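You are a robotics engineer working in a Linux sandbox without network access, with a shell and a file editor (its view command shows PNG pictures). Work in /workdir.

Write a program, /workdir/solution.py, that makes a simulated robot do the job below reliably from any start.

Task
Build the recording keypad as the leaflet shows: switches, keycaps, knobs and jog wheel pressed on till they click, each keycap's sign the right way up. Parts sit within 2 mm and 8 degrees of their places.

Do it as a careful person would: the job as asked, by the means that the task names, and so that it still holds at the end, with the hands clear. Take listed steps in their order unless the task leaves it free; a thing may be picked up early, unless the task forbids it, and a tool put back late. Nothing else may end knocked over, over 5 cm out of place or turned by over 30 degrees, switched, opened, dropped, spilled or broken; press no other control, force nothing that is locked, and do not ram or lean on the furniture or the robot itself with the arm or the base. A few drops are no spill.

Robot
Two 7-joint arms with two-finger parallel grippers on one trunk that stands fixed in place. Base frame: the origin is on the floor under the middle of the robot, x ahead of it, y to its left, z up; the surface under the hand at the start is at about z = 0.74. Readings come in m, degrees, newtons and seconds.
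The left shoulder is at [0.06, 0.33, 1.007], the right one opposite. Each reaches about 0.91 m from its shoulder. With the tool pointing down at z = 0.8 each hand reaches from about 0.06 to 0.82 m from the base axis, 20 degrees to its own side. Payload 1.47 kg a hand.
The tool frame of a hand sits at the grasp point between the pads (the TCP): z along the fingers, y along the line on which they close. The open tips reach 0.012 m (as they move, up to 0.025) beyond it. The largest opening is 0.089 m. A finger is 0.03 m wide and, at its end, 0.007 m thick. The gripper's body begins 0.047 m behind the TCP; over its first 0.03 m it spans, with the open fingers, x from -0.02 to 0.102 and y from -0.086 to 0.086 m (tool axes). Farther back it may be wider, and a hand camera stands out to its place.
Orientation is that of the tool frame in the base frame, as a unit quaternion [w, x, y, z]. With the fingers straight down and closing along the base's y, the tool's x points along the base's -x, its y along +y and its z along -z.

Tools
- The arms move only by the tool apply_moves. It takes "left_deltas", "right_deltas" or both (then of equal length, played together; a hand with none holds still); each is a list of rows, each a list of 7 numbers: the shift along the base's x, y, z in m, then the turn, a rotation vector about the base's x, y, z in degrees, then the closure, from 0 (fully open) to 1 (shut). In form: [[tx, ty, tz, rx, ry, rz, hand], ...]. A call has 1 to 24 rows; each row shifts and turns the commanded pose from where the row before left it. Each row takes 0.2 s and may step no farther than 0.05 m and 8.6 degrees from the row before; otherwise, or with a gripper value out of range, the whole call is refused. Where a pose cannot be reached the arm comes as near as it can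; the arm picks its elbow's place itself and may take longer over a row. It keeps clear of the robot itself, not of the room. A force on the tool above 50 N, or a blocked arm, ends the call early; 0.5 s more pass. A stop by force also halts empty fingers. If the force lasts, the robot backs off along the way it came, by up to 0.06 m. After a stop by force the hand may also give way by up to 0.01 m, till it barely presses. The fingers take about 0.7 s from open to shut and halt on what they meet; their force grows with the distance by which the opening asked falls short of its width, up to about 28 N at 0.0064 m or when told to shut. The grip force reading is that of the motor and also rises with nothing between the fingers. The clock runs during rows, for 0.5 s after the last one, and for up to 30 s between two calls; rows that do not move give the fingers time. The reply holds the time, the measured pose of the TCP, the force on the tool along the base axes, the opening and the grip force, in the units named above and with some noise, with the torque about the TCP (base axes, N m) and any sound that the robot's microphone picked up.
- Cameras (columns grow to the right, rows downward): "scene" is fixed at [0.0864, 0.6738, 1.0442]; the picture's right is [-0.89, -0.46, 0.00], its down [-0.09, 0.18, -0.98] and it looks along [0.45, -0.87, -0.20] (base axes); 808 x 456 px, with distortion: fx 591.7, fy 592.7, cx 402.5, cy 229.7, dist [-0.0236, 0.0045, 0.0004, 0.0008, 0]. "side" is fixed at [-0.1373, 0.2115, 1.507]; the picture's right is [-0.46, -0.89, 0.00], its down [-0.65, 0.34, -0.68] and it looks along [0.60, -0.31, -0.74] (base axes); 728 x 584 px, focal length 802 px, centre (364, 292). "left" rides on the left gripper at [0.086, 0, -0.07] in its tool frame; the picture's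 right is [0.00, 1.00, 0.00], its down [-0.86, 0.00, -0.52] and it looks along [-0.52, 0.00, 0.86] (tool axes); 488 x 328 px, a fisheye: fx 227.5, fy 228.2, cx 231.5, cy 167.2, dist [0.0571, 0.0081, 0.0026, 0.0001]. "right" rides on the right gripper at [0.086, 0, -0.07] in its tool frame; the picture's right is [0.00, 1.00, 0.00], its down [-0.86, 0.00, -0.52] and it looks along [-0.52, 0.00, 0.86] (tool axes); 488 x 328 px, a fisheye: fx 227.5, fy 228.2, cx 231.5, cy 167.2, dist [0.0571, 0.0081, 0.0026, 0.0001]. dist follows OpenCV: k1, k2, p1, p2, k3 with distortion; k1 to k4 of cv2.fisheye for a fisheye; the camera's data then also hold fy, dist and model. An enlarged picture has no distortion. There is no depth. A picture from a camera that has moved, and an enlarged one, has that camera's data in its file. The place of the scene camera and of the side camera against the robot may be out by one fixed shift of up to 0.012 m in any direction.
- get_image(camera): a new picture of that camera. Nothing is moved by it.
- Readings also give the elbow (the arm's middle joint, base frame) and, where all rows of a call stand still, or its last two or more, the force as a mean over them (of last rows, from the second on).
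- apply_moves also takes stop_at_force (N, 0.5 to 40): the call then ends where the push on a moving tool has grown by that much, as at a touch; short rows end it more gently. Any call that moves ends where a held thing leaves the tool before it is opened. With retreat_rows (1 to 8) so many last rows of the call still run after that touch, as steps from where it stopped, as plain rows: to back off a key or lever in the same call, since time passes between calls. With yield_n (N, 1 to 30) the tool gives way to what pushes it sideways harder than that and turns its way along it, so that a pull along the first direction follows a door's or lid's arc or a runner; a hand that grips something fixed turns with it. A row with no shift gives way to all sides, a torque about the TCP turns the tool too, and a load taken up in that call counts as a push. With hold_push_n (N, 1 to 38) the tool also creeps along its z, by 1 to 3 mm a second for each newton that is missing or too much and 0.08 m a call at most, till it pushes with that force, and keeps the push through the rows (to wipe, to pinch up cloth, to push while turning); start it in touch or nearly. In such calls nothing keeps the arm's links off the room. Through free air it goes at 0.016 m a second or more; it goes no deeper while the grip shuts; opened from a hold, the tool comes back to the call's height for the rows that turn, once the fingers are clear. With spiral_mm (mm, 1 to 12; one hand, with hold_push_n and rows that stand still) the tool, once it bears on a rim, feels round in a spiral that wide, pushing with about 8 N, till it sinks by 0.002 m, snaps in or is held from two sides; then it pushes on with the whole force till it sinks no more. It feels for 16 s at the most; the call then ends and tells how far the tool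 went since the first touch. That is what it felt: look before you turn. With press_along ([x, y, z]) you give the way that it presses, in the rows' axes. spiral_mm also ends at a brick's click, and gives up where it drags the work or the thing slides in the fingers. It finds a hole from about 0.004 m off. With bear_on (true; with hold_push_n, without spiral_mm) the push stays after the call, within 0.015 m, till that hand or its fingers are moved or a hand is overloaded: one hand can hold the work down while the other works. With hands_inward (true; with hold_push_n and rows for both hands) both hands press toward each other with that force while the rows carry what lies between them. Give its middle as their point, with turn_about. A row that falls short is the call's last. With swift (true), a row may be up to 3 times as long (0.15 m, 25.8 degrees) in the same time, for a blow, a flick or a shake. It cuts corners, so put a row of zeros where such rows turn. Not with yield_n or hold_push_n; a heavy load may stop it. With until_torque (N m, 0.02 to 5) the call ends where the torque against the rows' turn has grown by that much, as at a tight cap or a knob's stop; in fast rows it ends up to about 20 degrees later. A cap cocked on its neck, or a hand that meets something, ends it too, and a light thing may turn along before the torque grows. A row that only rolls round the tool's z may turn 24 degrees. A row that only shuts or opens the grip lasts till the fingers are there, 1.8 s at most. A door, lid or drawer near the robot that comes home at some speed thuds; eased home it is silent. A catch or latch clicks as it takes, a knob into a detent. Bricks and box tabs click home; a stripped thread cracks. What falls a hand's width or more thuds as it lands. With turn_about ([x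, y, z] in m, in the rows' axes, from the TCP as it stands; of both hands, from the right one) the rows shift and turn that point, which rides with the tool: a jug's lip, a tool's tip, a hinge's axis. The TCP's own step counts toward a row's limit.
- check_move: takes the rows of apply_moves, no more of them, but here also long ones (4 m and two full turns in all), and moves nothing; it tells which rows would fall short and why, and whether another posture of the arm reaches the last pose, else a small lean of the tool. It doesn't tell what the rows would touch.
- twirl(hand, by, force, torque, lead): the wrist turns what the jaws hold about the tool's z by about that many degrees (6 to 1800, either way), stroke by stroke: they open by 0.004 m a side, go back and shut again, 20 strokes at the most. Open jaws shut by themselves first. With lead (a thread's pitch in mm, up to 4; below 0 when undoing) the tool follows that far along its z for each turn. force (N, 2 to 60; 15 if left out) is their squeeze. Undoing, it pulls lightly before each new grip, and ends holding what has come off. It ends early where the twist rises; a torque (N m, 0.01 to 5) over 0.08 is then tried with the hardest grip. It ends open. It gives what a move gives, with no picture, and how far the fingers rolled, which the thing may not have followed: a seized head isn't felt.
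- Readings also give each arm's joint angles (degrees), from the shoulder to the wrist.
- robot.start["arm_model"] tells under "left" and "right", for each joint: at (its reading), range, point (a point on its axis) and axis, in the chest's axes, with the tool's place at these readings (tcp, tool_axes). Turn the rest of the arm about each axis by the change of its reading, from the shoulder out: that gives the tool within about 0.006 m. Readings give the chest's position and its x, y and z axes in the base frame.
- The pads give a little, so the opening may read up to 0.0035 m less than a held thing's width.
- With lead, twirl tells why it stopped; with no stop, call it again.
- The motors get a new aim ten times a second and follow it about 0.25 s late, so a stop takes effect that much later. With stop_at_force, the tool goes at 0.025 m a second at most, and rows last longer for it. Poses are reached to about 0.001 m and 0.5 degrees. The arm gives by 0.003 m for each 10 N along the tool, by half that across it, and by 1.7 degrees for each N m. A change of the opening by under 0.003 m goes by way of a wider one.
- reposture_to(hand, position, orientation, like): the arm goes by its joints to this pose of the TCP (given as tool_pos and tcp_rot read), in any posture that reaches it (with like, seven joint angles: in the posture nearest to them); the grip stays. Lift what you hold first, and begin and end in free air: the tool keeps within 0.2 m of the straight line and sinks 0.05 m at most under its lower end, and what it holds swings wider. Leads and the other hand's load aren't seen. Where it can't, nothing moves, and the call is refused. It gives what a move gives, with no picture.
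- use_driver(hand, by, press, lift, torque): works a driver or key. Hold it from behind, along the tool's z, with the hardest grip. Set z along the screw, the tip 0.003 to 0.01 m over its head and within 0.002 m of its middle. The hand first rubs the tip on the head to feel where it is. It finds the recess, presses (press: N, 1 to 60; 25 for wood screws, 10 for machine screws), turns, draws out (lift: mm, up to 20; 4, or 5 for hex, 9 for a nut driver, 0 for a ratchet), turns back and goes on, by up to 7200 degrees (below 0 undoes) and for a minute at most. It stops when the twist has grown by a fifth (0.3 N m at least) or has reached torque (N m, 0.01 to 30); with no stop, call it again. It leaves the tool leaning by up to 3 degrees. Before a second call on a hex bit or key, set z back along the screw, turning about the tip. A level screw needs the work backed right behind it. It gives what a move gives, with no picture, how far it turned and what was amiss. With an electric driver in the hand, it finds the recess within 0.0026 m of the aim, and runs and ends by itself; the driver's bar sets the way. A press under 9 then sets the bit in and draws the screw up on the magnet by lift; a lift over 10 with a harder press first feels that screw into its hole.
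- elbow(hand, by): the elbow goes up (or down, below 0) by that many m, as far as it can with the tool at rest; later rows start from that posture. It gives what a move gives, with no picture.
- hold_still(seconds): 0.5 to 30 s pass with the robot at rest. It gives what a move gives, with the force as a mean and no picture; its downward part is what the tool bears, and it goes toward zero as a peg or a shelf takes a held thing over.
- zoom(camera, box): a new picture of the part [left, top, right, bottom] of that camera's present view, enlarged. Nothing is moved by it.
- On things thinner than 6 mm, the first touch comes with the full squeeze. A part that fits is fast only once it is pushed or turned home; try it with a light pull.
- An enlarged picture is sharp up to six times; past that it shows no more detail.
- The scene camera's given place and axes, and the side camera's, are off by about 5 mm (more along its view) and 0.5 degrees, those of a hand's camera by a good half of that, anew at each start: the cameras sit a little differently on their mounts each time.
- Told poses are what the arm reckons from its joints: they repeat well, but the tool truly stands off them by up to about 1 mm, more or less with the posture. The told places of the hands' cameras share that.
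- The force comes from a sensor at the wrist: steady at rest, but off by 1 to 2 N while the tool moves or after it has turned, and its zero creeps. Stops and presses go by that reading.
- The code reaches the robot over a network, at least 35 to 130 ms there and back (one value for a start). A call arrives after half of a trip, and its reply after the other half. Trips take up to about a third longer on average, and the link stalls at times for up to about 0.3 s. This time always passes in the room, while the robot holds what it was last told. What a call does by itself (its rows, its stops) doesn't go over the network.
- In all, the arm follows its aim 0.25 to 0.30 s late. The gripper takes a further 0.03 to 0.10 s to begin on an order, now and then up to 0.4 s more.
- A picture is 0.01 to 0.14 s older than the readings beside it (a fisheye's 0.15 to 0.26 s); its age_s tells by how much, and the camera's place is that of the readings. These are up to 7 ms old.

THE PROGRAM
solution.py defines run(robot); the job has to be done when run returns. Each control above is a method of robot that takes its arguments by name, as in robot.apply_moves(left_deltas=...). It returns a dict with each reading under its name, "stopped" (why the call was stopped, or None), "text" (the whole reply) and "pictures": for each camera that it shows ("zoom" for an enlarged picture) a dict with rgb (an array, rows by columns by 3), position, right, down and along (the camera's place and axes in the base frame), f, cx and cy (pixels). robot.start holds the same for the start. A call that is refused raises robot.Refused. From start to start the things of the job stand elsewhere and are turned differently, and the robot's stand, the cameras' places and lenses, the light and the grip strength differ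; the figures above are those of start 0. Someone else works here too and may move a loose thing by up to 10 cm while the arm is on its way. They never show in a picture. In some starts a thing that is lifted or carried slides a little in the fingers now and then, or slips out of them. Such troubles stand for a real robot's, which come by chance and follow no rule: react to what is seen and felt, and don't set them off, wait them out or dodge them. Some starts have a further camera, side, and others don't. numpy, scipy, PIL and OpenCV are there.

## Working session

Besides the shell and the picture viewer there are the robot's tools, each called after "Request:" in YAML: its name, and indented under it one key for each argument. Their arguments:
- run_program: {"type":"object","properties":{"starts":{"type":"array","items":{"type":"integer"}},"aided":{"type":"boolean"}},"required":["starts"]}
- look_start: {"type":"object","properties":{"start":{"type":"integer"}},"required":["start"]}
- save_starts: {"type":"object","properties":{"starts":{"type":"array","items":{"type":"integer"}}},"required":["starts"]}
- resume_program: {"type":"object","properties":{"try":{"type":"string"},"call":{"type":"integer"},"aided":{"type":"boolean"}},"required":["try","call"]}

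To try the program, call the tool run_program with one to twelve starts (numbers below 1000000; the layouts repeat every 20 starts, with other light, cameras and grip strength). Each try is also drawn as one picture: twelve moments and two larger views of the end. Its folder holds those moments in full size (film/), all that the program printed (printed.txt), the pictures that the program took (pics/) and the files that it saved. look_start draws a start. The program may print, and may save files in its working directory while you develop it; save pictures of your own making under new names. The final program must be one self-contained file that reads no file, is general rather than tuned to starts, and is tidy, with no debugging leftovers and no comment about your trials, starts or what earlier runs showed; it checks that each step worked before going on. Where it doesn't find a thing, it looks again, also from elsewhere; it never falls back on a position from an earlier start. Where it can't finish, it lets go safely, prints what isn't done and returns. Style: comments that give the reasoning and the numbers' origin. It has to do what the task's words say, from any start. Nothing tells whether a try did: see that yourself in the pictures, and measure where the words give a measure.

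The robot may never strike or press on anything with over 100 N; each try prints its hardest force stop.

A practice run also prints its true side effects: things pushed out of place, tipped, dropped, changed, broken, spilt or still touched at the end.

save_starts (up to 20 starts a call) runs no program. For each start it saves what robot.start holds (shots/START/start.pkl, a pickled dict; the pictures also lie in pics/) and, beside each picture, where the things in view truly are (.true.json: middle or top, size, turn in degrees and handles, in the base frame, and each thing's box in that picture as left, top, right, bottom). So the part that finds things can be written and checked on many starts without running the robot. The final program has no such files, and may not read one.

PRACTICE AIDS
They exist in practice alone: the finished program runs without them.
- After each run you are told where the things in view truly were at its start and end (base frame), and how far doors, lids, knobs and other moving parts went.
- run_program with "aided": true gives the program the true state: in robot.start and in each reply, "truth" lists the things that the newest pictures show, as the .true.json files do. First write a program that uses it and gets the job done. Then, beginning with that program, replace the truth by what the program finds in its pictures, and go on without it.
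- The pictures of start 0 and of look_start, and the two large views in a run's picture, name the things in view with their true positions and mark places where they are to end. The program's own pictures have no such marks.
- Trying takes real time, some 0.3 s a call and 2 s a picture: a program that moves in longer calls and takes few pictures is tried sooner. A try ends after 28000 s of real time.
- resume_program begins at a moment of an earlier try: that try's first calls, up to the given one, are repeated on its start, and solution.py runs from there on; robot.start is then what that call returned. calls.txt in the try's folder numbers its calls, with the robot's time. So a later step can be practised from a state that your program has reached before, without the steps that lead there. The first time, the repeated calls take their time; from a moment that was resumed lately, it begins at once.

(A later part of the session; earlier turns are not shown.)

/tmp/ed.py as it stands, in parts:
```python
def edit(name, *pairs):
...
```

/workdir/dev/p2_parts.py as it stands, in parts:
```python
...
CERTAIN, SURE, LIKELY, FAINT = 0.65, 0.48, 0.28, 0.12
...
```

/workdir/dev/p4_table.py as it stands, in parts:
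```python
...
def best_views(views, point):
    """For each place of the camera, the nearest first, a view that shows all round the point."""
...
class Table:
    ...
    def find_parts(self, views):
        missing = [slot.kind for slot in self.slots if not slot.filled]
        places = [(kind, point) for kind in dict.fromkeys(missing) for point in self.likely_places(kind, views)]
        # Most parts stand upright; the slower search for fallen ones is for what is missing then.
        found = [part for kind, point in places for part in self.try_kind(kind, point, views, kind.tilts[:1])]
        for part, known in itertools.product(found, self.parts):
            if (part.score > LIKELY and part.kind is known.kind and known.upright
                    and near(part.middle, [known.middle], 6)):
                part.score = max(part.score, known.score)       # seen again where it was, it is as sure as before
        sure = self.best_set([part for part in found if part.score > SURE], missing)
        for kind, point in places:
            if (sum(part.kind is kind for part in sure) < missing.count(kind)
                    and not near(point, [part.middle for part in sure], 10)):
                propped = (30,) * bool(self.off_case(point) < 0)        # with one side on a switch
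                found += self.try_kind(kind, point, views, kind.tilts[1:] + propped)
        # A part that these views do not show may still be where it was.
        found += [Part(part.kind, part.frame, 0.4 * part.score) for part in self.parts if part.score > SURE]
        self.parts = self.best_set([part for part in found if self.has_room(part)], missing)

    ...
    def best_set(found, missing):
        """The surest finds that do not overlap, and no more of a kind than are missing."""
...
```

```bash
cd /workdir; cat dev/p6_job.py
```

```text
from p5_plan import *  # DEV
def note(*a): pass  # DEV

# ---------------------------------------------------------------------------
# The job
# ---------------------------------------------------------------------------

CLEAR = TABLE + 57      # fingers this high are well above the finished keypad's 41 mm
# A fit to a picture that shows nothing of what was sought may also break down in the arithmetic.
SETBACKS = Trouble, ValueError, cv2.error
MOST_SURVEYS = 40       # each setback costs one or two, so this allows for a setback with every part


class Job:
    def __init__(self, robot):
        self.table = Table()
        self.arms = [Arm(robot, 'right'), Arm(robot, 'left')]
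        self.surveys = 0
        self.swept = []                 # where parts lay that were swept; one still there is tried the other way
        self.in_doubt = True            # whether the table has to be looked over before the next move

    # -- Getting about ------------------------------------------------------

    def travel(self, arm, target):
        """Bring hand and load over target, by the lowest, straightest way that clears everything."""
        for other in self.arms:
            if other is not arm:
                self.park(other)
        arm.parked = False
        points = arm.outside()
        # A load goes just over what lies below: if it slips, it has little to fall and does not bounce far.
        clearance = 7 if arm.load and self.table.unaccounted() < 2 else 25
        # A loose part may have been put where the table was bare.
        heights = ndimage.maximum_filter(self.table.heights(), 5).clip(TABLE + SWITCH.height) + clearance

        def rises(poses):
            swept = np.einsum('nij,kj->nki', poses[:, :3, :3], points) + poses[:, None, :3, 3]
            return (heights[cells(swept)] - swept[..., 2]).max(1).clip(0)

        end, ways = raised(target, rises(target[None])[0]), []
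        for via_x in None, 420, 330:        # a bend toward the robot leads round the leaflets
            via = [pose((via_x, *(arm.tool + end)[1:3, 3] / 2), arm.tool[:3, :3])] if via_x else []
            poses = np.array(arm.route(via + [end], 10))
            levels = ndimage.maximum_filter1d(poses[:, 2, 3] + rises(poses), 7)     # 30 mm early and late
            cramped = np.sum(np.linalg.norm(poses[:, :2, 3] - arm.shoulder[:2], axis=1) < 240)
            poses[:, 2, 3] = levels
            ways.append((len(poses) + 10 * cramped + abs(np.diff(levels)).sum() / 10, poses))
        poses = min(ways, key=lambda way: way[0])[1]
        if end[2, 3] > target[2, 3] + 65: note('note stay', round(end[2, 3] - target[2, 3]))  # DEV
        # The arm cuts corners, so it waits a row after rising. Pictures are up to
        # 0.26 s old, so two rows at rest come before any is taken.
        arm.go(*poses[[0, 0]], *poses[3:-1:3], poses[-1], end, end, end)

    def park(self, arm):
        """High beside the table, out of the other arm's way, with the elbow up again."""
        if not arm.parked:
            arm.move(raised(arm.tool, max(0, 1050 - arm.position[2])))
            arm.reposture(tool_pose((300, arm.sign * 520, 1070), -arm.sign * 70))
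            arm.parked = True

    # -- Looking ------------------------------------------------------------

    def survey_views(self):
        """Pictures of the whole table. Each survey stands a little elsewhere, to see past things."""
        x, aside = ((500, 0), (440, 60), (560, -50))[self.surveys % 3]
        self.surveys += 1
        views = []
        for arm in self.arms:
            for other in self.arms:
                self.park(other)
            arm.parked = False
            own = []
            for y in 466, 276, 86:
                # The camera looks outward; the two boxes cover all that the fingers leave free.
                arm.move(*[tool_pose((x, arm.sign * (y + aside), 1050), -arm.sign * 90)] * 3)
                own += [arm.zoom(box) for box in ((85, 10, 240, 175), (223, 10, 378, 175))]
            arm.wood = wood_colour(own)
            views += own
        return views

    def survey(self):
        views = self.survey_views()
        if not self.table.find_case(views):
            raise Trouble('the case was not found')
        self.table.map_ground(views)
        for arm in self.arms[::-1]:
            if not arm.calibrated:
                self.table.map_clutter()
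                self.calibrate(arm)
                self.table.find_case(views)
                self.table.map_ground(views)
        self.table.find_parts(views)
        self.table.map_clutter()
        self.in_doubt = False
        note('survey', self.table.case[:3, 3], round(heading(self.table.case[:3, 0]), 1), ' '.join(f"{p.kind.name[:6]}:{p.score:.2f}@{p.middle[0]:.0f},{p.middle[1]:.0f}" + ('' if p.upright else f'/T{tilt_of(p.frame):.0f}') for p in self.table.parts))  # DEV

    def calibrate(self, arm):
        """Find how the camera really sits on the hand, from the case seen at four turns of the wrist."""
        centre = apply(self.table.case, [-35, -10, 0])
        over, outward = arm.within_reach(centre, 300, 660), centre - arm.shoulder
        shape, sights = self.table.case_shape(), []
        for twist, height in (-135, 100), (-45, 150), (45, 100), (135, 130):
            self.travel(arm, tool_pose(over + height * UP, heading(outward) + arm.sign * twist))
            view = arm.look(centre, 70)
            score, frame = self.table.fit_case(view, self.table.case, 20)
            if score > CASE_SURE:
                points, *edges = view.match(shape.at(frame), 2)
                sights.append((view, apply(inverse(frame), points), *edges))

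        def misses(guess):
            mount = arm.told_mount @ pose(guess[:3], turn(guess[3:6]))
            case = level_pose(guess[6], guess[7], 0) @ self.table.case @ level_pose(0, 0, 0, guess[8])
            # Priors: the mount is good to 5 mm and 0.4 degrees, each told pose to 0.25 mm and 0.05.
            slips = guess[9:].reshape(-1, 6)
            result = [guess[:3] / 5, guess[3:6] / 0.4, (slips / np.repeat([0.25, 0.05], 3)).ravel()]
            for (view, points, found, across, weight), slip in zip(sights, slips):
                camera = view.tool @ pose(slip[:3], turn(slip[3:])) @ mount
                result.append(((view.project(apply(case, points), camera) - found) * across).sum(1) * weight)
            return np.concatenate(result)

        if len(sights) < 3:
            raise Trouble('the case was not found from close by')
        best = least_squares(misses, np.zeros(9 + 6 * len(sights)), loss='soft_l1').x
        note('mount', arm.side, len(sights), best[:9], abs(best[9:]).max().round(2))  # DEV
        if abs(best[9:]).max() > 1.5:
            raise Trouble('the views of the case do not agree')
        arm.mount, arm.calibrated = arm.told_mount @ pose(best[:3], turn(best[3:6])), True

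    def inspect(self, arm, part, yaw):
        """Look at a loose part from close above, if need be from two sides, and put its frame right."""
        kind, table = part.kind, self.table
        arm.set_gap(opening_for(part))
        over = arm.within_reach(part.middle)[:2]
        for swivel in 0, -90 * np.sign(arm.twist(tool_pose((*over, 0), yaw))):
            self.travel(arm, tool_pose((*over, CLEAR + 33), yaw + swivel))
            view = arm.look(part.middle, 0.6 * kind.width + 20)
            cover = fingers(arm.gap).at(view.tool) + table.case_shape().at(table.case)
            floors, propped = table.floors(part.middle), False
            score, frame = locate(view, kind, part.middle, kind.tilts, floors, 14, cover)
            if score < CERTAIN and floors != [TABLE] or score < SURE:
                floors = np.arange(min(floors) - 3, max(floors) + 20, 10)       # from in a hole to on the keys
                other_score, other = locate(view, kind, part.middle, LEANING, floors, 14, cover)
                note('examine', round(float(score), 2), round(float(other_score), 2), None if frame is None else round(tilt_of(frame)), None if other is None else round(tilt_of(other)))  # DEV
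                if other_score - 0.04 > score:          # with so many freedoms, it has to fit better
                    score, frame, propped = other_score - 0.04, other, tilt_of(other) > 10
            note('inspect', kind.name, round(float(score), 2), None if frame is None else (apply(frame, kind.middle).round(1), round(heading(frame[:3, 0])), round(tilt_of(frame))), 'propped' * bool(propped))  # DEV
            # Nothing foreign lies on the case, so what the surveys keep finding there is taken on less.
            insisted = table.doubts(kind, part.middle) > 1 and table.off_case(part.middle) < 0
            if score > (0.35 if insisted else SURE) and table.has_room(Part(kind, frame)):
                part.frame, part.score, part.propped = frame if propped else kind.squared(frame), score, propped
                return
        self.table.parts.remove(part)
        self.table.doubted.append((kind, part.middle))
        raise Trouble(f'the {kind.name} is not where it was seen')

    def check_hold(self, arm):
        """See how the load sits in the hand, and tell if it was made out.

        The pads fix all but a slide and a turn in their own plane.
        """
        kind, held = arm.load.kind, arm.load.frame
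        view = arm.look(apply(arm.tool @ held, kind.middle), 0.6 * kind.width + 9)
        cover = fingers(arm.gap).at(view.tool)
        shape = (kind.shape if tilt_of(view.tool @ held) < UPRIGHT else kind.body).at(pose(-kind.middle))
        middle = held @ pose(kind.middle)
        # From the camera, a slide along the fingers looks like one across them, but for 1 % in size
        # for each mm. So it has to fit clearly better, as has a turn: each try bears a handicap.
        tries = [((x, 0, 0), 0, (2, 0.2, 0.3, 0.3, 1, 0.4), 0.01 * abs(x)) for x in (0, -1.5, 1.5)]
        tries += [((0, 0, z), pitch, (4, 0.2, 4, 1, 6 if pitch else 1.5, 0.4), 0.08 + 0.002 * abs(pitch))
                  for z in (0, -1.5, 1.5, -3, 3, 6) for pitch in (0, -12, 12, -25, 25)]
        fits = []
        for slide, pitch, spread, handicap in tries:
            frame = view.tool @ pose(middle[:3, 3] + slide, turn(0, pitch, 0) @ middle[:3, :3])
            frame = view.fit(shape, frame, np.array(spread), 2.0, cover, view.tool[:3, :3])
            # Only edges count, as colours fade between the fingers.
            fits.append((view.agreement(shape.at(frame), cover) - handicap, frame))
        score, frame = max(fits, key=lambda fit: fit[0])
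        change = inverse(view.tool) @ frame  # DEV
        note('hold', round(float(score), 2), (change[:3, 3] - middle[:3, 3]).round(1), rotation_vector(change[:3, :3] @ middle[:3, :3].T).round(1), 'gap', round(arm.gap, 1))  # DEV
        if score > LIKELY:
            arm.load.frame = inverse(view.tool) @ frame @ pose(-kind.middle)
        return score > LIKELY

    def sight_case(self, arm, point, radius=65):
        """The case's frame as this arm sees it round a point of the case, the view, and what blocks it."""
        view = arm.look(apply(self.table.case, point), radius)
        load = arm.load.kind.body.at(arm.load.frame) if arm.load else Shape()
        cover = (fingers(arm.gap) + load).at(view.tool)
        score, frame = self.table.fit_case(view, self.table.case, 0, cover)
        if score < 0.55:        # a fit that has caught only some of the edges scores up to 0.45
            # So near, the keys look alike one place aside. The search keeps to a third of their pitch.
            score, frame = max((score, frame), self.table.fit_case(view, self.table.case, KEY_PITCH / 3, cover),
                               key=lambda fit: fit[0])
        note('case', round(score, 2), frame[:3, 3].round(1), round(heading(frame[:3, 0]), 1))  # DEV
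        if score < CASE_SURE:
            raise Trouble('the case is not where it was')
        self.table.case = level_pose(*frame[:2, 3], PLATE, heading(frame[:3, 0]))
        return raised(self.table.case, frame[2, 3] - PLATE), view, cover

    def seen_home(self, slot, case, view, cover):
        """Whether the view shows the slot's part within 1 mm and 4 degrees of its seat: half of what is allowed."""
        for other in self.table.slots:
            if other.filled and other is not slot:
                cover += other.kind.body.at(case @ other.frame)
        cover += CASE_BODY.at(case)
        seat, spread = case @ slot.frame, np.array([1, 1, 0.3, 0, 0, 3 * bool(slot.kind.period)])
        frame = view.fit(slot.kind.shape, seat, spread, 1.0, cover)
        score, off = merit(view, slot.kind, frame, cover), inverse(seat) @ frame
        note('home', slot.kind.name, round(float(score), 2), off[:3, 3].round(1), round(heading(off[:3, 0]), 1))  # DEV
        return score > LIKELY and np.linalg.norm(off[:3, 3]) < 1 and abs(heading(off[:3, 0])) < 4

    def confirm(self, arm, slot):
        """See the slot's part home from close above, from this side or another."""
        for swivel in 0, -90 * np.sign(arm.twist(arm.tool)):
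            if swivel:
                self.travel(arm, tool_pose(arm.position, tool_yaw(arm.tool) + swivel))
            if self.seen_home(slot, *self.sight_case(arm, slot.frame[:3, 3])):
                return True
        return False

    def hover(self, point, height):
        """Bring the nearer arm over a point of the case, and return it."""
        place = apply(self.table.case, point)
        arm = min(self.arms, key=lambda arm: np.linalg.norm(place - arm.shoulder))
        self.travel(arm, tool_pose((*arm.within_reach(place, 300, 660)[:2], height), heading(place - arm.shoulder)))
        return arm

    def recheck(self):
        """Look at the whole keypad, then closely at each part in doubt. One that has popped off is put on again."""
        # From 130 mm above the plate, the whole case shows beside the fingers.
        sight = self.sight_case(self.hover(np.zeros(3), PLATE + 130), np.zeros(3), 105)
        for slot in self.table.in_sight():
            slot.confirmed = slot.confirmed and self.seen_home(slot, *sight)
        for slot in self.table.in_sight():
            slot.confirmed = slot.confirmed or self.confirm(self.hover(slot.frame[:3, 3], CLEAR + 25), slot)
            if not slot.confirmed and sum(arm.clicks for arm in self.arms) < len(self.table.seated()):
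                slot.filled, self.in_doubt = False, True

    # -- Handling -----------------------------------------------------------

    def pick_up(self, plan, part):
        arm, kind = plan.arm, part.kind
        arm.set_gap(opening_for(part))
        self.travel(arm, plan.pick)
        arm.descend(plan.pick)
        arm.grip(0)
        note('grip', round(arm.gap, 1), (arm.position - plan.pick[:3, 3]).round(1), arm.joints.round().astype(int))  # DEV
        if not kind.width - PAD_GIVE < arm.gap < opening_for(part) - 3:
            raise Trouble(f'the fingers did not close on the {kind.name}')
        self.table.parts.remove(part)
        # The pads centre the part between them; along them it stays where it stood.
        held = plan.held.copy()
        held[[0, 2], 3] = (inverse(arm.tool) @ plan.pick @ plan.held)[[0, 2], 3]
        arm.load = Part(kind, held)

    def let_go(self, arm):
        """Take any push or pull off, open a little, and rise clear."""
        # The arm gives by 1 mm for 2.5 to 4.5 N, and a part that is lifted by 1.5 mm pops out again.
        for _ in range(2):
            if abs(arm.force[2]) > 4:
                arm.move(raised(arm.tool, arm.force[2] / 6))
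        if arm.closure == 1:
            arm.grip(min(arm.gap + SLACK, FULL_GAP))
        arm.load = None
        arm.move(*[raised(arm.tool, max(0, CLEAR - lowest(arm.tool, arm.outside())))] * 3)

    def set_down(self, arm, goal):
        """Put the load on the table at goal."""
        kind = arm.load.kind
        self.travel(arm, goal @ inverse(arm.load.frame))
        self.check_hold(arm)
        put, middle = goal @ inverse(arm.load.frame), arm.load.middle
        lean = np.clip(lean_of(put), LEAN_LOW - 2, LEAN_HIGH + 2)
        put = tool_pose(apply(put, middle), tool_yaw(put), lean) @ pose(-middle)
        put = raised(put, TABLE - lowest(put, arm.outside()))
        arm.descend(raised(put, 15))
        if arm.move(raised(put, 4), step=3, stop_at_force=3):       # a part that has shifted touches early
            arm.move(raised(put, -2), step=1, stop_at_force=1.5)
        note('down', (arm.position - put[:3, 3]).round(1), round(lean), arm.force, bool(arm.stopped))  # DEV
        self.table.parts.append(Part(kind, put @ arm.load.frame))
        self.let_go(arm)

    def seat(self, arm, slot, goal):
        """Press the load into its slot till it clicks."""
        kind = slot.kind
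        on_case = inverse(self.table.case) @ goal
        for _ in range(3):
            self.travel(arm, raised(self.table.case @ on_case @ inverse(arm.load.frame), kind.stroke + 16))
            if not self.check_hold(arm):
                raise Trouble(f'the {kind.name} is not in the fingers as expected')
            case, _, _ = self.sight_case(arm, slot.frame[:3, 3])
            put = case @ on_case @ inverse(arm.load.frame)
            if (lowest(put, hand_points(arm.gap)) < case[2, 3] + 0.5 or abs(arm.load.middle[0]) > 5.5
                    or tilt_of(put) < 172):
                raise Trouble(f'the {kind.name} has slid too far in the fingers')
            foot, place = arm.load.frame[:3, 3], (case @ on_case)[:3, 3]
            arm.descend(raised(put, kind.stroke + 10))
            arm.aim(foot, place, kind.stroke + np.array([6, 4, 2.5, 1.5]))
            off = apply(arm.tool, foot) - place  # DEV
            put = raised(arm.tool, place[2] - apply(arm.tool, foot)[2])
            clicks = arm.clicks
            # It clicks at about 3 N, and from 17 N on it slides in the fingers. The last 6 N come
            # without the guard, for after a stop the arm backs off and may pull the part out again.
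            if arm.move(put, step=2.5, stop_at_force=9):
                arm.move(raised(arm.tool, -2.5))
            note('press', arm.clicks > clicks, off[:2].round(1), (apply(arm.tool, foot) - place).round(1), arm.force, bool(arm.stopped))  # DEV
            if arm.clicks == clicks and arm.position[2] - put[2, 3] < 2:
                arm.move(raised(arm.tool, np.clip(arm.force[2] - 13, -12, 0) / 3), step=1)         # up to 13 N
                note('press more', arm.clicks > clicks, (arm.position - put[:3, 3]).round(1), arm.force, bool(arm.stopped))  # DEV
            if arm.clicks == clicks and 1 < arm.position[2] - put[2, 3] < kind.stroke + 2:
                arm.play([np.zeros(6)], hold_push_n=12, spiral_mm=2.5)      # it has caught on a rim
                note('press more spiral', arm.clicks > clicks, (apply(arm.tool, foot) - place).round(1), arm.force, arm.stopped[28:70] if arm.stopped else '')  # DEV
            if arm.clicks > clicks:
                self.let_go(arm)
                if arm.clicks == clicks:
                    raise Trouble(f'the {kind.name} has popped out again')
                slot.filled = True
                return
            arm.move(raised(arm.tool, kind.stroke + 12), step=5)
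        raise Trouble(f'the {kind.name} does not go in')

    def sweep(self, arm, part):
        """Slide a part that lies between the rows along its lane, out onto the open plate. False if it cannot."""
        case = self.table.case
        x, y, _ = apply(inverse(case), part.middle)
        lane = min(LANES, key=lambda lane: abs(lane - y))
        tries = sum(near(part.middle, [place], 4) for place in self.swept)
        if abs(lane - y) > 14 or x > 25 or tries > 1:
            return False
        self.swept.append(part.middle)
        off_middle = abs(lane - y) > 2
        if part.kind.period and not part.propped and (not off_middle if tries else off_middle):
            # Off the lane's middle, a square part that is pushed catches on a key. So it is drawn by its top.
            way = [(x, (lane + y) / 2)] * 5 + [(along, lane + (lane - y) / 2) for along in (x, 33)]
            height, options = part.corners[:, 2].max() - PLATE + 2, {'hold_push_n': 4}
        else:
            # It is pushed from behind. Any lower, the fingers' ribs would rub the keycaps.
            way, height, options = [(x - 32, lane), (9, lane)], 8, {'stop_at_force': 3}
        yaw = min(heading(case[:3, 0]) + np.array([0, 180]), key=lambda a: abs(arm.twist(tool_pose(part.middle, a))))
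        tools = [tool_pose(apply(case, (*point, height + finger_length(1))), yaw) for point in way]
        arm.grip(1)
        self.travel(arm, tools[0])
        arm.descend(tools[0])
        arm.move(*tools, step=7, **options)
        note('note sweep', np.round([x, y], 1), apply(inverse(case), arm.position).round(1), arm.force, options, arm.stopped)  # DEV
        self.table.parts.remove(part)
        self.recover()
        return True

    def advance(self, slot, parts):
        """Bring the handiest of the parts into the slot, or one move nearer to it."""
        def plan_for(part):
            plan = Planner(self.table, self.arms, part, slot).best(part.frame)
            if plan.arm is None:
                raise Trouble(f'there is no room to handle the {part.kind.name}')
            return plan

        def awkwardness(part):
            return Planner(self.table, self.arms, part, slot).direct(part.frame, [part.middle]).cost

        # One that has fallen on the case is in the way of the others, so it comes first.
        likely = [part for part in parts if part.score > LIKELY]
        part = min([part for part in likely if self.table.off_case(part.middle) < 0]
                   or [part for part in likely if part.upright] or parts, key=awkwardness)
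        plan = plan_for(part)
        for _ in range(2):      # the arm that takes the part has to have seen it itself
            arm = plan.arm
            self.inspect(arm, part, tool_yaw(plan.pick))
            plan = plan_for(part)
            if plan.arm is arm:
                break
        note('plan', plan.arm.side, round(plan.cost, 1), 'seat' if plan.seating else 'move', plan.pick[:3, 3].round(), 'tw', round(plan.arm.twist(plan.pick)), 'lean', round(lean_of(plan.pick)), plan.goal[:3, 3].round(), round(plan.arm.twist(plan.goal @ inverse(plan.held))), apply(plan.held, part.kind.middle).round(1))  # DEV
        if self.table.off_case(part.middle) < 0:
            for other in self.table.slots:      # fingers at work among the seated parts may disturb them
                other.confirmed = False
            if plan.cost > HEMMED_IN and self.sweep(plan.arm, part):
                return
        self.pick_up(plan, part)
        if plan.seating:
            try:
                self.seat(plan.arm, slot, plan.goal)
            except Trouble:     # this part, or one that was dropped earlier, may now be in the slot
                self.table.parts.append(Part(slot.kind, raised(plan.goal, slot.kind.stroke)))
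                raise
            slot.confirmed = self.confirm(plan.arm, slot)
        elif part.propped:      # how it has settled between the pads is not known, so it goes to the table first
            plan.arm.move(plan.goal @ inverse(plan.arm.load.frame), step=2, stop_at_force=8)
            self.put_aside(plan.arm)
        else:
            self.set_down(plan.arm, plan.goal)

    def put_aside(self, arm):
        """Set the load down on a free spot, upright if the hand can lean that far."""
        kind, frame = arm.load.kind, arm.tool @ arm.load.frame
        tilt = 0 if tilt_of(frame) < -LEAN_LOW else min(kind.tilts, key=lambda t: abs(t - tilt_of(frame)))
        planner = Planner(self.table, [arm], Part(kind, frame))
        goals = planner.placings(kind.retilted(frame, tilt), 30)
        if goals:
            self.set_down(arm, planner.cheapest(frame, [arm.load.frame], goals).goal)

    def recover(self):
        """Leave the hands empty and clear. What went wrong may have moved things, so all is in doubt."""
        self.in_doubt = True
        for arm in self.arms:
            for _ in range(3):
                with contextlib.suppress(*SETBACKS):
                    if arm.load:
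                        self.put_aside(arm)
            if not arm.parked:
                self.let_go(arm)

    def look_over(self):
        """Survey the table, from all three standpoints if need be."""
        if self.surveys >= MOST_SURVEYS:
            raise Trouble('too much has gone wrong')
        for _ in range(3):
            try:
                return self.survey()
            except SETBACKS as trouble:
                note('TROUBLE', trouble)  # DEV
                self.recover()
                last_trouble = trouble
        raise last_trouble

    def fill(self, slot):
        """Work on one slot till it is filled, or till three surveys in a row show nothing for it."""
        vain_surveys = 0
        for _ in range(12):
            if self.in_doubt:
                self.look_over()
            parts = [part for part in self.table.parts if part.kind is slot.kind]
            vain_surveys = 0 if parts else vain_surveys + 1
            self.in_doubt = not parts
            try:
                if parts:
                    self.advance(slot, parts)
            except SETBACKS as trouble:
                print(f'{slot.kind.name}: {trouble}')
                note('TROUBLE', trouble)  # DEV
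                self.recover()
            if slot.filled or vain_surveys > 3:
                return

    def work_through(self, slots):
        """Give each empty one of the slots a turn, then check the keypad."""
        empty = [slot for slot in slots if not slot.filled]
        for slot in empty:
            if slot.under is None or slot.under.filled:
                self.fill(slot)
        try:
            if empty:
                self.recheck()
        except SETBACKS as trouble:
            print('Checking the keypad:', trouble)
            self.recover()

    def build(self):
        """Go through the leaflet's steps. After each, all slots so far that are still empty get another turn."""
        so_far = []
        for step in self.table.steps:
            so_far += step
            self.work_through(step)
            self.work_through(so_far)


def run(robot):
    job = Job(robot)
    try:
        job.build()
    except SETBACKS as trouble:
        print('Stopped early:', trouble)
    job.recover()
    for arm in job.arms:
        job.park(arm)
    # A keycap that is seen home vouches for the switch under it.
    undone = [slot for slot in job.table.slots
              if not slot.filled or (slot in job.table.in_sight() and not slot.confirmed)]
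    for slot in undone:
        print(f'Not done: the {slot.kind.name} at {slot.frame[:2, 3]} mm on the case',
              'clicked, but was not seen home.' if slot.filled else 'is not on.')
    if not undone:
        print('All parts clicked and were seen home.')
```

```bash
cd /workdir; cat dev/p2_parts.py; cat /tmp/ed.py; cat dev/build.py
```

```text
from p1_geometry import *  # DEV

# ---------------------------------------------------------------------------
# The kit. Sizes were measured in close pictures and agree with the jaws'
# readings. A part's frame is at the middle of its foot; the case's is at the
# middle of its top plate, with x toward the wheel and y toward the knobs.
# ---------------------------------------------------------------------------

TABLE = 740.0
NEXT_TABLE = 280                        # a grey table stands to the left, nowhere nearer than this y
PLATE = TABLE + 22.0
TRAY_POCKET, TRAY_TOP = TABLE + 5.0, TABLE + 13.3
UPRIGHT = 20                            # a part that tilts less than this is handled as if it stood
LEANING = (0, *range(25, 180, 15))      # the tilts to try for a part that leans on something


def rounded(length, width, radius, z):
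    return np.concatenate([circle(2 * radius, z, 12, corner[:2])
                           for corner in rectangle(length - 2 * radius, width - 2 * radius, z)])


BAR = rectangle(9.6, 2.0, 0)[:, :2] - [0, 4.2]
# Outlines of the signs, the right way up as on the leaflet.
SIGNS = {
    'orange': [[(-1.0, 5.5), (-5.8, 2.1), (-1.0, -1.3), (-1.0, 1.2), (2.1, 1.2), (3.3, 0.1), (3.3, -1.7),
                (2.1, -2.9), (-2.4, -2.9), (-2.4, -4.7), (2.9, -4.7), (5.2, -2.6), (5.2, 1.0), (2.9, 3.0),
                (-1.0, 3.0)]],
    'purple': [[(4.9, 2.2), (-2.1, 5.1), (-3.6, 5.1), (-3.6, -5.4), (-2.1, -5.4), (-2.1, -0.6)]],
    'yellow': [[(-1.2, 5.1), (-4.2, -4.6), (4.2, -4.6), (2.1, 2.2), (0.5, -3.0), (-0.5, -2.7), (1.3, 3.2),
                (1.7, 3.2), (1.2, 5.1)]],
    'white': [[(0.9, 5.1), (-0.6, 5.1), (-0.6, -1.3), (-1.8, -1.1), (-3.2, -1.6), (-4.2, -3.0), (-3.3, -4.5),
               (-1.6, -5.0), (0.1, -4.4), (0.9, -3.2), (0.9, 2.1), (4.8, 2.1)]],
    'blue': [[(-5.4, 0), (0, -3.8), (0, 3.8)], [(-0.3, 0), (4.7, -3.8), (4.7, 3.8)]],
    'black': [square(6.7, 0)[:, :2] + [0, 1.8], BAR],
    'green': [[(4.6, 0), (-3.2, 4.5), (-3.2, -4.5)]],
    'red': [circle(7.3, 0, 16, (0, 1.9))[:, :2], BAR],
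}


class Kind:
    """One sort of part.

    width is its size between the jaws, hold the height above its foot for the
    finger tips, seat the height of its foot over the plate when it is home,
    stroke how far above that it meets the hole's rim, the stem or the shaft,
    period the turn after which it looks the same (0: round), and tilts those
    at which it can rest on a level surface.
    """

    def __init__(self, name, colour, body, width, hold, seat, stroke, period, tilts, sign=()):
        self.name, self.colour, self.body, self.sign = name, colour, body, sign
        self.width, self.hold, self.seat, self.stroke = width, hold, seat, stroke
        self.period, self.tilts = period, tilts
        self.height = body.corners[:, 2].max()
        self.middle = UP * self.height / 2
        self.diagonal = 2 * np.linalg.norm(body.corners - self.middle, axis=1).max()
        self.shape = sum((outline(np.c_[line, np.full(len(line), self.height)]) for line in sign), body)

    def resting(self, middle, floor, yaw, tilt, roll=0):
        """Its frame when it rests on the height floor, with its middle over the given point."""
        frame = pose((*middle[:2], 0), turn(0, 0, yaw) @ turn(0, tilt, 0) @ turn(0, 0, roll)) @ pose(-self.middle)
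        return raised(frame, floor - lowest(frame, self.body.corners))

    def retilted(self, frame, tilt):
        """The frame turned about the part's middle, the shortest way, till it has this tilt."""
        middle, axis = apply(frame, self.middle), unit(np.cross(UP, frame[:3, 2]))
        return pose(middle, turn(axis * (tilt - tilt_of(frame)))) @ pose(-middle) @ frame

    def squared(self, frame):
        """The frame as the pads will set it: tilted about a level y axis only, or upright if nearly so."""
        yaw = heading(frame[:3, 1]) - 90
        tilt = np.degrees(np.arctan2(frame[:3, 2] @ turn(0, 0, yaw)[:, 0], frame[2, 2]))
        rotation = turn(0, 0, yaw + 180 * (tilt < -UPRIGHT)) @ turn(0, abs(tilt) * (abs(tilt) > UPRIGHT), 0)
        return pose(apply(frame, self.middle), rotation) @ pose(-self.middle)


def keycap(colour):
    body = block(colour, rounded(17.9, 17.9, 1.5, 0), rounded(17.9, 17.9, 1.5, 7.6), rounded(15.7, 15.7, 1.5, 11))
    body += outline(square(6.2, 0)).at(pose(rotation=turn(180, 0, 0)))         # the socket's mouth
    return Kind(colour + ' keycap', colour, body, 17.7, 3.2, 7.7, 3.0, 360, (0, 90, 180), SIGNS[colour])


def knob(name, colour, width, top, height):
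    body = block(colour, circle(width, 0), circle(width, height - 1.5), circle(top, height))
    body += outline(circle(8.4, 0, 16)).at(pose(rotation=turn(180, 0, 0)))     # the bore's mouth
    return Kind(name, colour, body, width, 5.0, 0.2, 11.9, 0, (0, 90, 180))


SWITCH = Kind(
    'switch', 'white',
    block('black', circle(4, 0, 12), circle(4, 2.3, 12))
    + block('black', square(10.8, 2.3), square(13.7, 3.5), square(13.7, 7.8))
    + block('white', square(15.7, 7.8), square(15.7, 8.6))
    + block('white', square(14, 8.6), square(13.9, 14.4), square(12.8, 15.1))
    + block('red', square(6.9, 15), square(6.9, 15.12))
    + block('red', rectangle(4, 1.4, 15.1), rectangle(4, 1.4, 18.5))
    + block('red', rectangle(1.4, 4, 15.1), rectangle(1.4, 4, 18.5)),
    14.1, 10.2, -8.0, 8.0, 90, (0, 98, 77, 41, 142, 180))

CASE_BODY = block('grey', rounded(195.6, 139.6, 5, TABLE - PLATE), rounded(195.6, 139.6, 5, 0), step=4)
KEY_PITCH = 25
LANES = -23.5, 23       # y of the free strips, 27 and 30 mm wide, between the rows of keys and of knobs
HOLE = outline(square(14.14, 0), 2)
SHAFT = block('grey', circle(6, 0, 16), circle(6, 11, 16), circle(4, 12.1, 16))


class Slot:
    """A place on the case: what goes there, what shows while it is empty, and what must be in first."""

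    def __init__(self, kind, x, y, bare=Shape(), under=None):
        self.kind, self.bare, self.under = kind, bare.at(pose((x, y, 0))), under
        self.frame = pose((x, y, kind.seat))
        self.filled = self.confirmed = False       # heard to click home, and seen there afterwards


def leaflet_steps():
    """The slots of each of the leaflet's steps, filled as its picture from above shows."""
    holes = [(x, y) for y in (-1, -46) for x in range(-72, 4, KEY_PITCH)]
    switches = [Slot(SWITCH, x, y, HOLE) for x, y in holes]
    keycaps = [Slot(keycap(colour), x, y, under=switch) for colour, (x, y), switch in zip(SIGNS, holes, switches)]
    knobs = [Slot(knob(colour + ' knob', colour, 17.9, 16.1, 17), x, 47, SHAFT)
             for colour, x in (('gold', -68), ('teal', -26), ('pink', 16))]
    return [switches, keycaps, knobs, [Slot(knob('jog wheel', 'white', 43.9, 42.2, 15.4), 60, -22, SHAFT)]]


# ---------------------------------------------------------------------------
# Telling the parts in a picture
# ---------------------------------------------------------------------------

# Colours as (log red/green, log blue/green), counted from white. Each camera is
# balanced on the table's wood, the one colour that is always in view.
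TINTS = {'wood': (0.13, -0.27), 'grey': (-0.08, 0.12), 'white': (0.03, -0.03), 'black': (0.02, -0.03),
         'red': (0.93, -0.1), 'orange': (0.53, -0.73), 'gold': (0.21, -0.77), 'yellow': (0.13, -0.99),
         'green': (-0.5, -0.46), 'teal': (-1.2, 0.0), 'blue': (-0.32, 0.46), 'purple': (0.33, 0.56),
         'pink': (0.51, 0.14)}


def wood_colour(views):
    """Taken from the middle of the table only: in warm light, the paper and the next table look much alike."""
    points = grid(np.arange(370, 600, 4), np.arange(-600, NEXT_TABLE, 4), [TABLE])[None]
    colours = np.concatenate([view.sample(view.project(points))[view.holds(view.project(points))] for view in views])
    red, green, blue = colours.T
    return np.median(colours[(red > 1.25 * blue) & (green > blue) & (green > 60)], axis=0)


def likeness(view, pixels, colour):
    """How well, from 0 to 1, the view shows the named colour at a 2-D array of pixels."""
    def above(values, limit, softness):
        return 0.5 + 0.5 * np.tanh((values - limit) / softness)

    logs = np.log((view.sample(pixels) + 8) / (view.arm.wood + 8))     # 8 keeps dark grain in bounds
    light = logs[..., 1]
    tint = logs[..., ::2] - logs[..., 1:2] + TINTS['wood']
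    wanted = np.array(TINTS[colour])
    strength = np.linalg.norm(wanted)
    if strength < 0.2:
        neutral = np.exp(-0.5 * ((tint - wanted) ** 2).sum(-1) / 0.13 ** 2)
        if colour == 'black':
            return np.sqrt(neutral) * above(-light, 0.35, 0.25)
        return neutral * above(light, -0.45 if colour == 'white' else -0.9, 0.25)
    along, across = tint @ wanted / strength, tint @ (wanted[::-1] * [-1, 1]) / strength
    if colour == 'wood':        # sheen pales the wood and shade deepens it; the carpet is pale and redder
        return (above(along - 2 * across.clip(0), 0.17, 0.02) * above(-along, -0.54, 0.02)
                * above(-abs(across), -0.1, 0.02) * above(light, -1.0, 0.1))
    return np.exp(-0.5 * (np.arctan2(across, along) / 0.25) ** 2) * above(along, 0.62 * strength, 0.1)


def colour_match(view, shape, cover):
    """How well the picture shows each block's colour inside that block's outline."""
    labels = np.zeros(view.rgb.shape[:2], np.uint8)
    blocks = sorted(shape.blocks, key=lambda b: -np.linalg.norm(b[1].mean(0) - view.eye))
    blocks += [b for b in cover.blocks if b[1][:, 2].max() > shape.corners[:, 2].min() + 2]     # not what it is on
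    for number, (_, corners, _) in enumerate(blocks, 1):
        cv2.fillConvexPoly(labels, cv2.convexHull(view.project(corners).round().astype(np.int32)), number)
    logs, weights = [0.0], [1e-6]
    for colour in {colour for _, _, colour in shape.blocks}:
        numbers = [number for number, b in enumerate(blocks[:len(shape.blocks)], 1) if b[2] == colour]
        pixels = np.argwhere(np.isin(labels, numbers))[:, ::-1]
        if len(pixels):         # a geometric mean, so that each colour has to be there
            logs.append(np.log(likeness(view, pixels[None, ::1 + len(pixels) // 2000], colour).mean() + 0.01))
            weights.append(np.sqrt(len(pixels)))
    return np.exp(np.average(logs, weights=weights))


def sign_match(view, kind, frame):
    """Correlation of a keycap's top, taken to be at frame, with its sign."""
    drawn = np.zeros((130, 130), np.uint8)                  # 13 mm square, 10 pixels a mm
    for line in kind.sign:
        cv2.fillPoly(drawn, [np.round(np.array(line)[:, ::-1] * 10 + 64.5).astype(np.int32)], 255)
    steps = (np.arange(130) - 64.5) / 10
    seen = view.sample(view.project(apply(frame, grid(steps, steps, [kind.height])))[None]).sum(-1)
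    drawn = cv2.GaussianBlur(drawn, (0, 0), 3)
    dark_sign = kind.colour in ('orange', 'yellow', 'white')
    return np.corrcoef(drawn.ravel(), seen.ravel() * (-1 if dark_sign else 1))[0, 1]


def end_match(view, kind, frame):
    """How well, from 0 to 1, the end of a knob that faces the camera is plain, but for the bore in its foot.

    This tells the wheel from the microphone's mesh head and capsule holder, which have its size and colour.
    """
    sight = apply(inverse(frame), view.eye) - kind.middle
    if abs(sight[2]) < 0.25 * np.linalg.norm(sight):        # seen too nearly edge on to tell
        return 1.0
    steps = np.linspace(-0.4, 0.4, 21) * kind.width
    points = grid(steps, steps, [kind.height * (sight[2] > 0)]).reshape(21, 21, 3)
    light = np.log(view.sample(view.project(apply(frame, points))).mean(-1) + 8)
    radius = np.linalg.norm(points[..., :2], axis=2)
    # Shade and grain bend a plain face's brightness by up to 0.08 from point to point, a pattern by 0.25.
    rough = abs(ndimage.laplace(light))[(5.5 < radius) & (radius < 0.36 * kind.width)].mean()
    # The bore is darker than all the face round it, by about 1; shade across the face makes 0.01 at most.
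    bore_shows = light[radius < 4.2].min() < light[(5 < radius) & (radius < 7)].min() - 0.15
    return min(1.0, 0.1 / rough) * (1.0 if bore_shows == (sight[2] < 0) else 0.6)


def merit(view, kind, frame, cover):
    """How sure it is, from 0 to 1, that a part of this kind is at frame: edges, colour and sign."""
    shape = kind.shape if tilt_of(frame) < UPRIGHT else kind.body
    score = view.agreement(shape.at(frame), cover, all_round=tilt_of(frame) > UPRIGHT)
    score *= min(1.0, 2 * colour_match(view, shape.at(frame), cover))
    if kind.sign:               # without the sign to go by, there is less to be sure of
        score *= np.clip(sign_match(view, kind, frame), 0, 1) ** 2 if shape is kind.shape else 0.7
    elif not kind.period:
        score *= end_match(view, kind, frame)
    return score


def slide_into_place(view, shape, frames, radius, grain, cover):
    """Shift each frame, level and by up to radius mm, to where the shape's edges fit best.

    The picture is shrunk to about grain mm a pixel and split by edge direction,
    so that all shifts are scored at once. Returns (score, frame), best first.
    """
    middle = apply(frames[0], shape.corners.mean(0))
    scale = view.pixels_per_mm(middle)
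    shrink = min(1.0, 1 / (grain * scale))
    extent = (radius + 1.3 * np.linalg.norm(shape.corners - shape.corners.mean(0), axis=1).max()) * scale
    low = (view.project(middle) - extent).clip(0, view.size - 40).astype(int)
    high = (view.project(middle) + extent).clip(low + 40, view.size).astype(int)
    small = cv2.resize(view.soft[low[1]:high[1], low[0]:high[0]], None, fx=shrink, fy=shrink,
                       interpolation=cv2.INTER_AREA)
    by_row, by_column = np.gradient(small, axis=(0, 1))
    slopes = np.array([np.linalg.norm(np.cos(a) * by_column + np.sin(a) * by_row, axis=2)
                       for a in np.arange(12) * np.pi / 12])
    slopes = (slopes - np.roll(slopes, 6, axis=0)).clip(0)
    # Edges stand out from their surroundings; the saturation keeps strong ones from ruling.
    slopes = slopes / (slopes + 4 + 0.5 * ndimage.uniform_filter(slopes, (1, 5, 5)))
    reach = int(np.ceil(radius * scale * shrink))
    slopes = np.pad(slopes, ((0, 0), (reach, reach), (reach, reach)))
    windows = np.lib.stride_tricks.sliding_window_view(slopes, (2 * reach + 1,) * 2, axis=(1, 2))
    results = []
    for frame in frames:
        pixels, across = view.edge_pixels(*shape.at(frame).visible_edges(view.eye, cover))
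        pixels = np.round((pixels - low + 0.5) * shrink - 0.5).astype(int)
        seen = ((pixels >= 0) & (pixels < small.shape[1::-1])).all(1)
        if seen.sum() >= 12:
            column, row = pixels[seen].T
            direction = np.round(np.arctan2(*across[seen].T[::-1]) * 12 / np.pi).astype(int) % 12
            scores = windows[direction, row, column].mean(0)
            best = np.array(np.unravel_index(scores.argmax(), scores.shape))[::-1]
            there = view.on_level(view.project(middle) + (best - reach) / shrink, middle[2])
            results.append((scores.max(), pose(there - middle) @ frame))
    return sorted(results, key=lambda result: -result[0])


# Merits: from close by a part in a pose that fits scores 0.6 to 0.9, and anything else under 0.45.
CERTAIN, SURE, LIKELY, FAINT = 0.65, 0.48, 0.28, 0.12


def rank(score, frame):
    """Few parts lie, and a knob has much the same outline either way, so a fallen pose has to fit clearly better."""
    return score * (0.85 if score and tilt_of(frame) > UPRIGHT else 1)


def locate(view, kind, point, tilts, floors, radius, cover=Shape()):
    """The best (merit, frame) for a part of this kind resting on one of the floors, around point."""
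    best = 0.0, None
    for tilt, floor in itertools.product(tilts, floors):
        period = 360 if tilt % 180 else kind.period if tilt == 0 else min(kind.period, 90)
        shape = (kind.shape if tilt == 0 else kind.body).at(pose(-kind.middle))
        middle = view.on_level(view.project(point), floor + kind.height / 2)
        # Propped on something, a square part may also lie on any corner.
        rolls = range(0, 90, 15) if tilts is LEANING and tilt and kind.period else [0]
        frames = [kind.resting(middle, floor, yaw, tilt, roll) @ pose(kind.middle)
                  for yaw in range(0, max(period, 1), 8 if tilt else 6) for roll in rolls]
        spread = ((3, 3, 4, 8, 8, 6) if tilts is LEANING
                  else (1.5, 1.5, 0.3, 0, 3 * bool(tilt % 180), 5 * bool(period)))
        for _, frame in slide_into_place(view, shape, frames, radius, 0.5, cover)[:3]:
            for _ in range(2 if tilts is LEANING else 1):
                frame = view.fit(shape, frame, np.array(spread), 1.0, cover, turn(0, 0, heading(frame[:3, 1]) - 90))
            # A few edges fit anywhere, so a part that would be mostly hidden counts for less.
            shown, whole = (len(shape.at(frame).visible_edges(view.eye, hiding)[0]) for hiding in (cover, None))
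            frame = frame @ pose(-kind.middle)
            score = merit(view, kind, frame, cover) * min(1.0, 2 * shown / whole)
            best = max(best, (score, frame), key=lambda result: rank(*result))
        if best[0] > CERTAIN and tilts is not LEANING:
            break
    return best
def edit(name, *pairs):
    p='/workdir/dev/'+name; s=open(p).read()
    for a,b in pairs:
        if isinstance(a,tuple):
            i=s.index(a[0]); j=s.index(a[1],i) if a[1] else len(s); s=s[:i]+b+s[j:]
        else:
            assert s.count(a)==1,(name,a,s.count(a)); s=s.replace(a,b)
    open(p,'w').write(s)
"""python3 dev/build.py final|dev : writes /workdir/solution.py"""
import sys,glob,re
if sys.argv[1]=='dev':
    open('/workdir/solution.py','w').write("import sys\nsys.path.insert(0,'/workdir/dev')\nfrom runner import run\n")
else:
    parts=[''.join(l for l in open(f) if not l.rstrip().endswith('# DEV')).strip('\n') for f in sorted(glob.glob('/workdir/dev/p[0-9]_*.py'))]
    text=parts[0]+'\n'+'\n\n\n'.join(parts[1:])+'\n'
    open('/workdir/solution.py','w').write(text)
    compile(text,'solution.py','exec')
    print(len(text.splitlines()),'lines; longest',max(map(len,text.splitlines())))
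```

```bash
cd /workdir; cp -r dev /tmp/dev_v9; python3 - <<'E'
import sys; sys.path.insert(0,'/tmp')
from ed import edit
edit('p4_table.py',
("""        sure = self.best_set([part for part in found if part.score > SURE], missing)
""",
"""        found += [part for part in self.parts if not best_views(views, part.middle)]        # out of all views
        sure = self.best_set([part for part in found if part.score > SURE], missing)
"""),
("        # A part that these views do not show may still be where it was.\n",
 "        # A part that is in view but was not made out may still be where it was.\n"))
E
sed -n '/def find_parts/,/def best_set/p' dev/p4_table.py; cat /tmp/maps2.py | head -60
```

```text
    def find_parts(self, views):
        missing = [slot.kind for slot in self.slots if not slot.filled]
        places = [(kind, point) for kind in dict.fromkeys(missing) for point in self.likely_places(kind, views)]
        # Most parts stand upright; the slower search for fallen ones is for what is missing then.
        found = [part for kind, point in places for part in self.try_kind(kind, point, views, kind.tilts[:1])]
        for part, known in itertools.product(found, self.parts):
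            if (part.score > LIKELY and part.kind is known.kind and known.upright
                    and near(part.middle, [known.middle], 6)):
                part.score = max(part.score, known.score)       # seen again where it was, it is as sure as before
        found += [part for part in self.parts if not best_views(views, part.middle)]        # out of all views
        sure = self.best_set([part for part in found if part.score > SURE], missing)
        for kind, point in places:
            if (sum(part.kind is kind for part in sure) < missing.count(kind)
                    and not near(point, [part.middle for part in sure], 10)):
                propped = (30,) * bool(self.off_case(point) < 0)        # with one side on a switch
                found += self.try_kind(kind, point, views, kind.tilts[1:] + propped)
        # A part that is in view but was not made out may still be where it was.
        found += [Part(part.kind, part.frame, 0.4 * part.score) for part in self.parts if part.score > SURE]
        self.parts = self.best_set([part for part in found if self.has_room(part)], missing)

    @staticmethod
    def best_set(found, missing):
"""maps2.py RUN[:i] ... from stored data"""
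import sys,os; sys.path.insert(0,'/workdir/dev'); sys.path.insert(0,'/tmp')
from maps import *
import p2_parts
def case_of(run,j):
    ls=[l for l in open(f'/workdir/runs/{run}/notes.txt') if ' survey ' in l]; l=ls[min(j,len(ls)-1)]
    x,y,_=map(float,l.split('[')[1].split(']')[0].split())
    parts=[Part([k for n,k in KINDS.items() if n.startswith(q.strip())][0],pose((float(px),float(py),TABLE)),float(s)) for q,s,px,py in re.findall(r'([a-z ]+):(\d\.\d+)@(-?\d+),(-?\d+)',l)]
    return level_pose(x,y,PLATE,float(l.split(']')[1].split()[0])),parts
def old_wood(views):
    pixels = np.concatenate([view.soft[::4, ::4].reshape(-1, 3) for view in views])
    red, green, blue = pixels.T
    return np.median(pixels[(red > 1.25 * blue) & (green > blue) & (green > 60)], axis=0)
def tables(run,old=False):
    T=Table()
    for j,views in enumerate(stored(run)):
        if old:
            for a in {v.arm for v in views}: a.wood=old_wood([v for v in views if v.arm is a])
        T.case,T.parts=case_of(run,j); T.map_ground(views); T.map_clutter()
        yield T,views
def pic(T,views,name):
    m=mosaic(views)[...,::-1].copy(); m[T.wood&~ndimage.binary_erosion(T.wood)]=(0,255,0)
    m[T.past_leaflets&~ndimage.binary_erosion(T.past_leaflets)]=(0,0,255)
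    big=T.clutter>40; m[big]=(m[big]*0.6+np.array([255,0,0])*0.4).astype(np.uint8)
    m=m[::-1,::-1].copy(); cv2.putText(m,name,(5,15),0,0.5,(0,255,255),1); return m[:300]
if __name__=='__main__':
    ims=[]
    for a in sys.argv[1:]:
        old=a.endswith('o'); r,_,i=a.rstrip('o').partition(':')
        for j,(T,views) in enumerate(tables(r,old)):
            if j==int(i or 0): ims.append(pic(T,views,a[4:])); break
    while len(ims)%3: ims.append(ims[0]*0)
    cv2.imwrite('/workdir/view/v.png',np.vstack([np.hstack(ims[i:i+3]) for i in range(0,len(ims),3)]))
```

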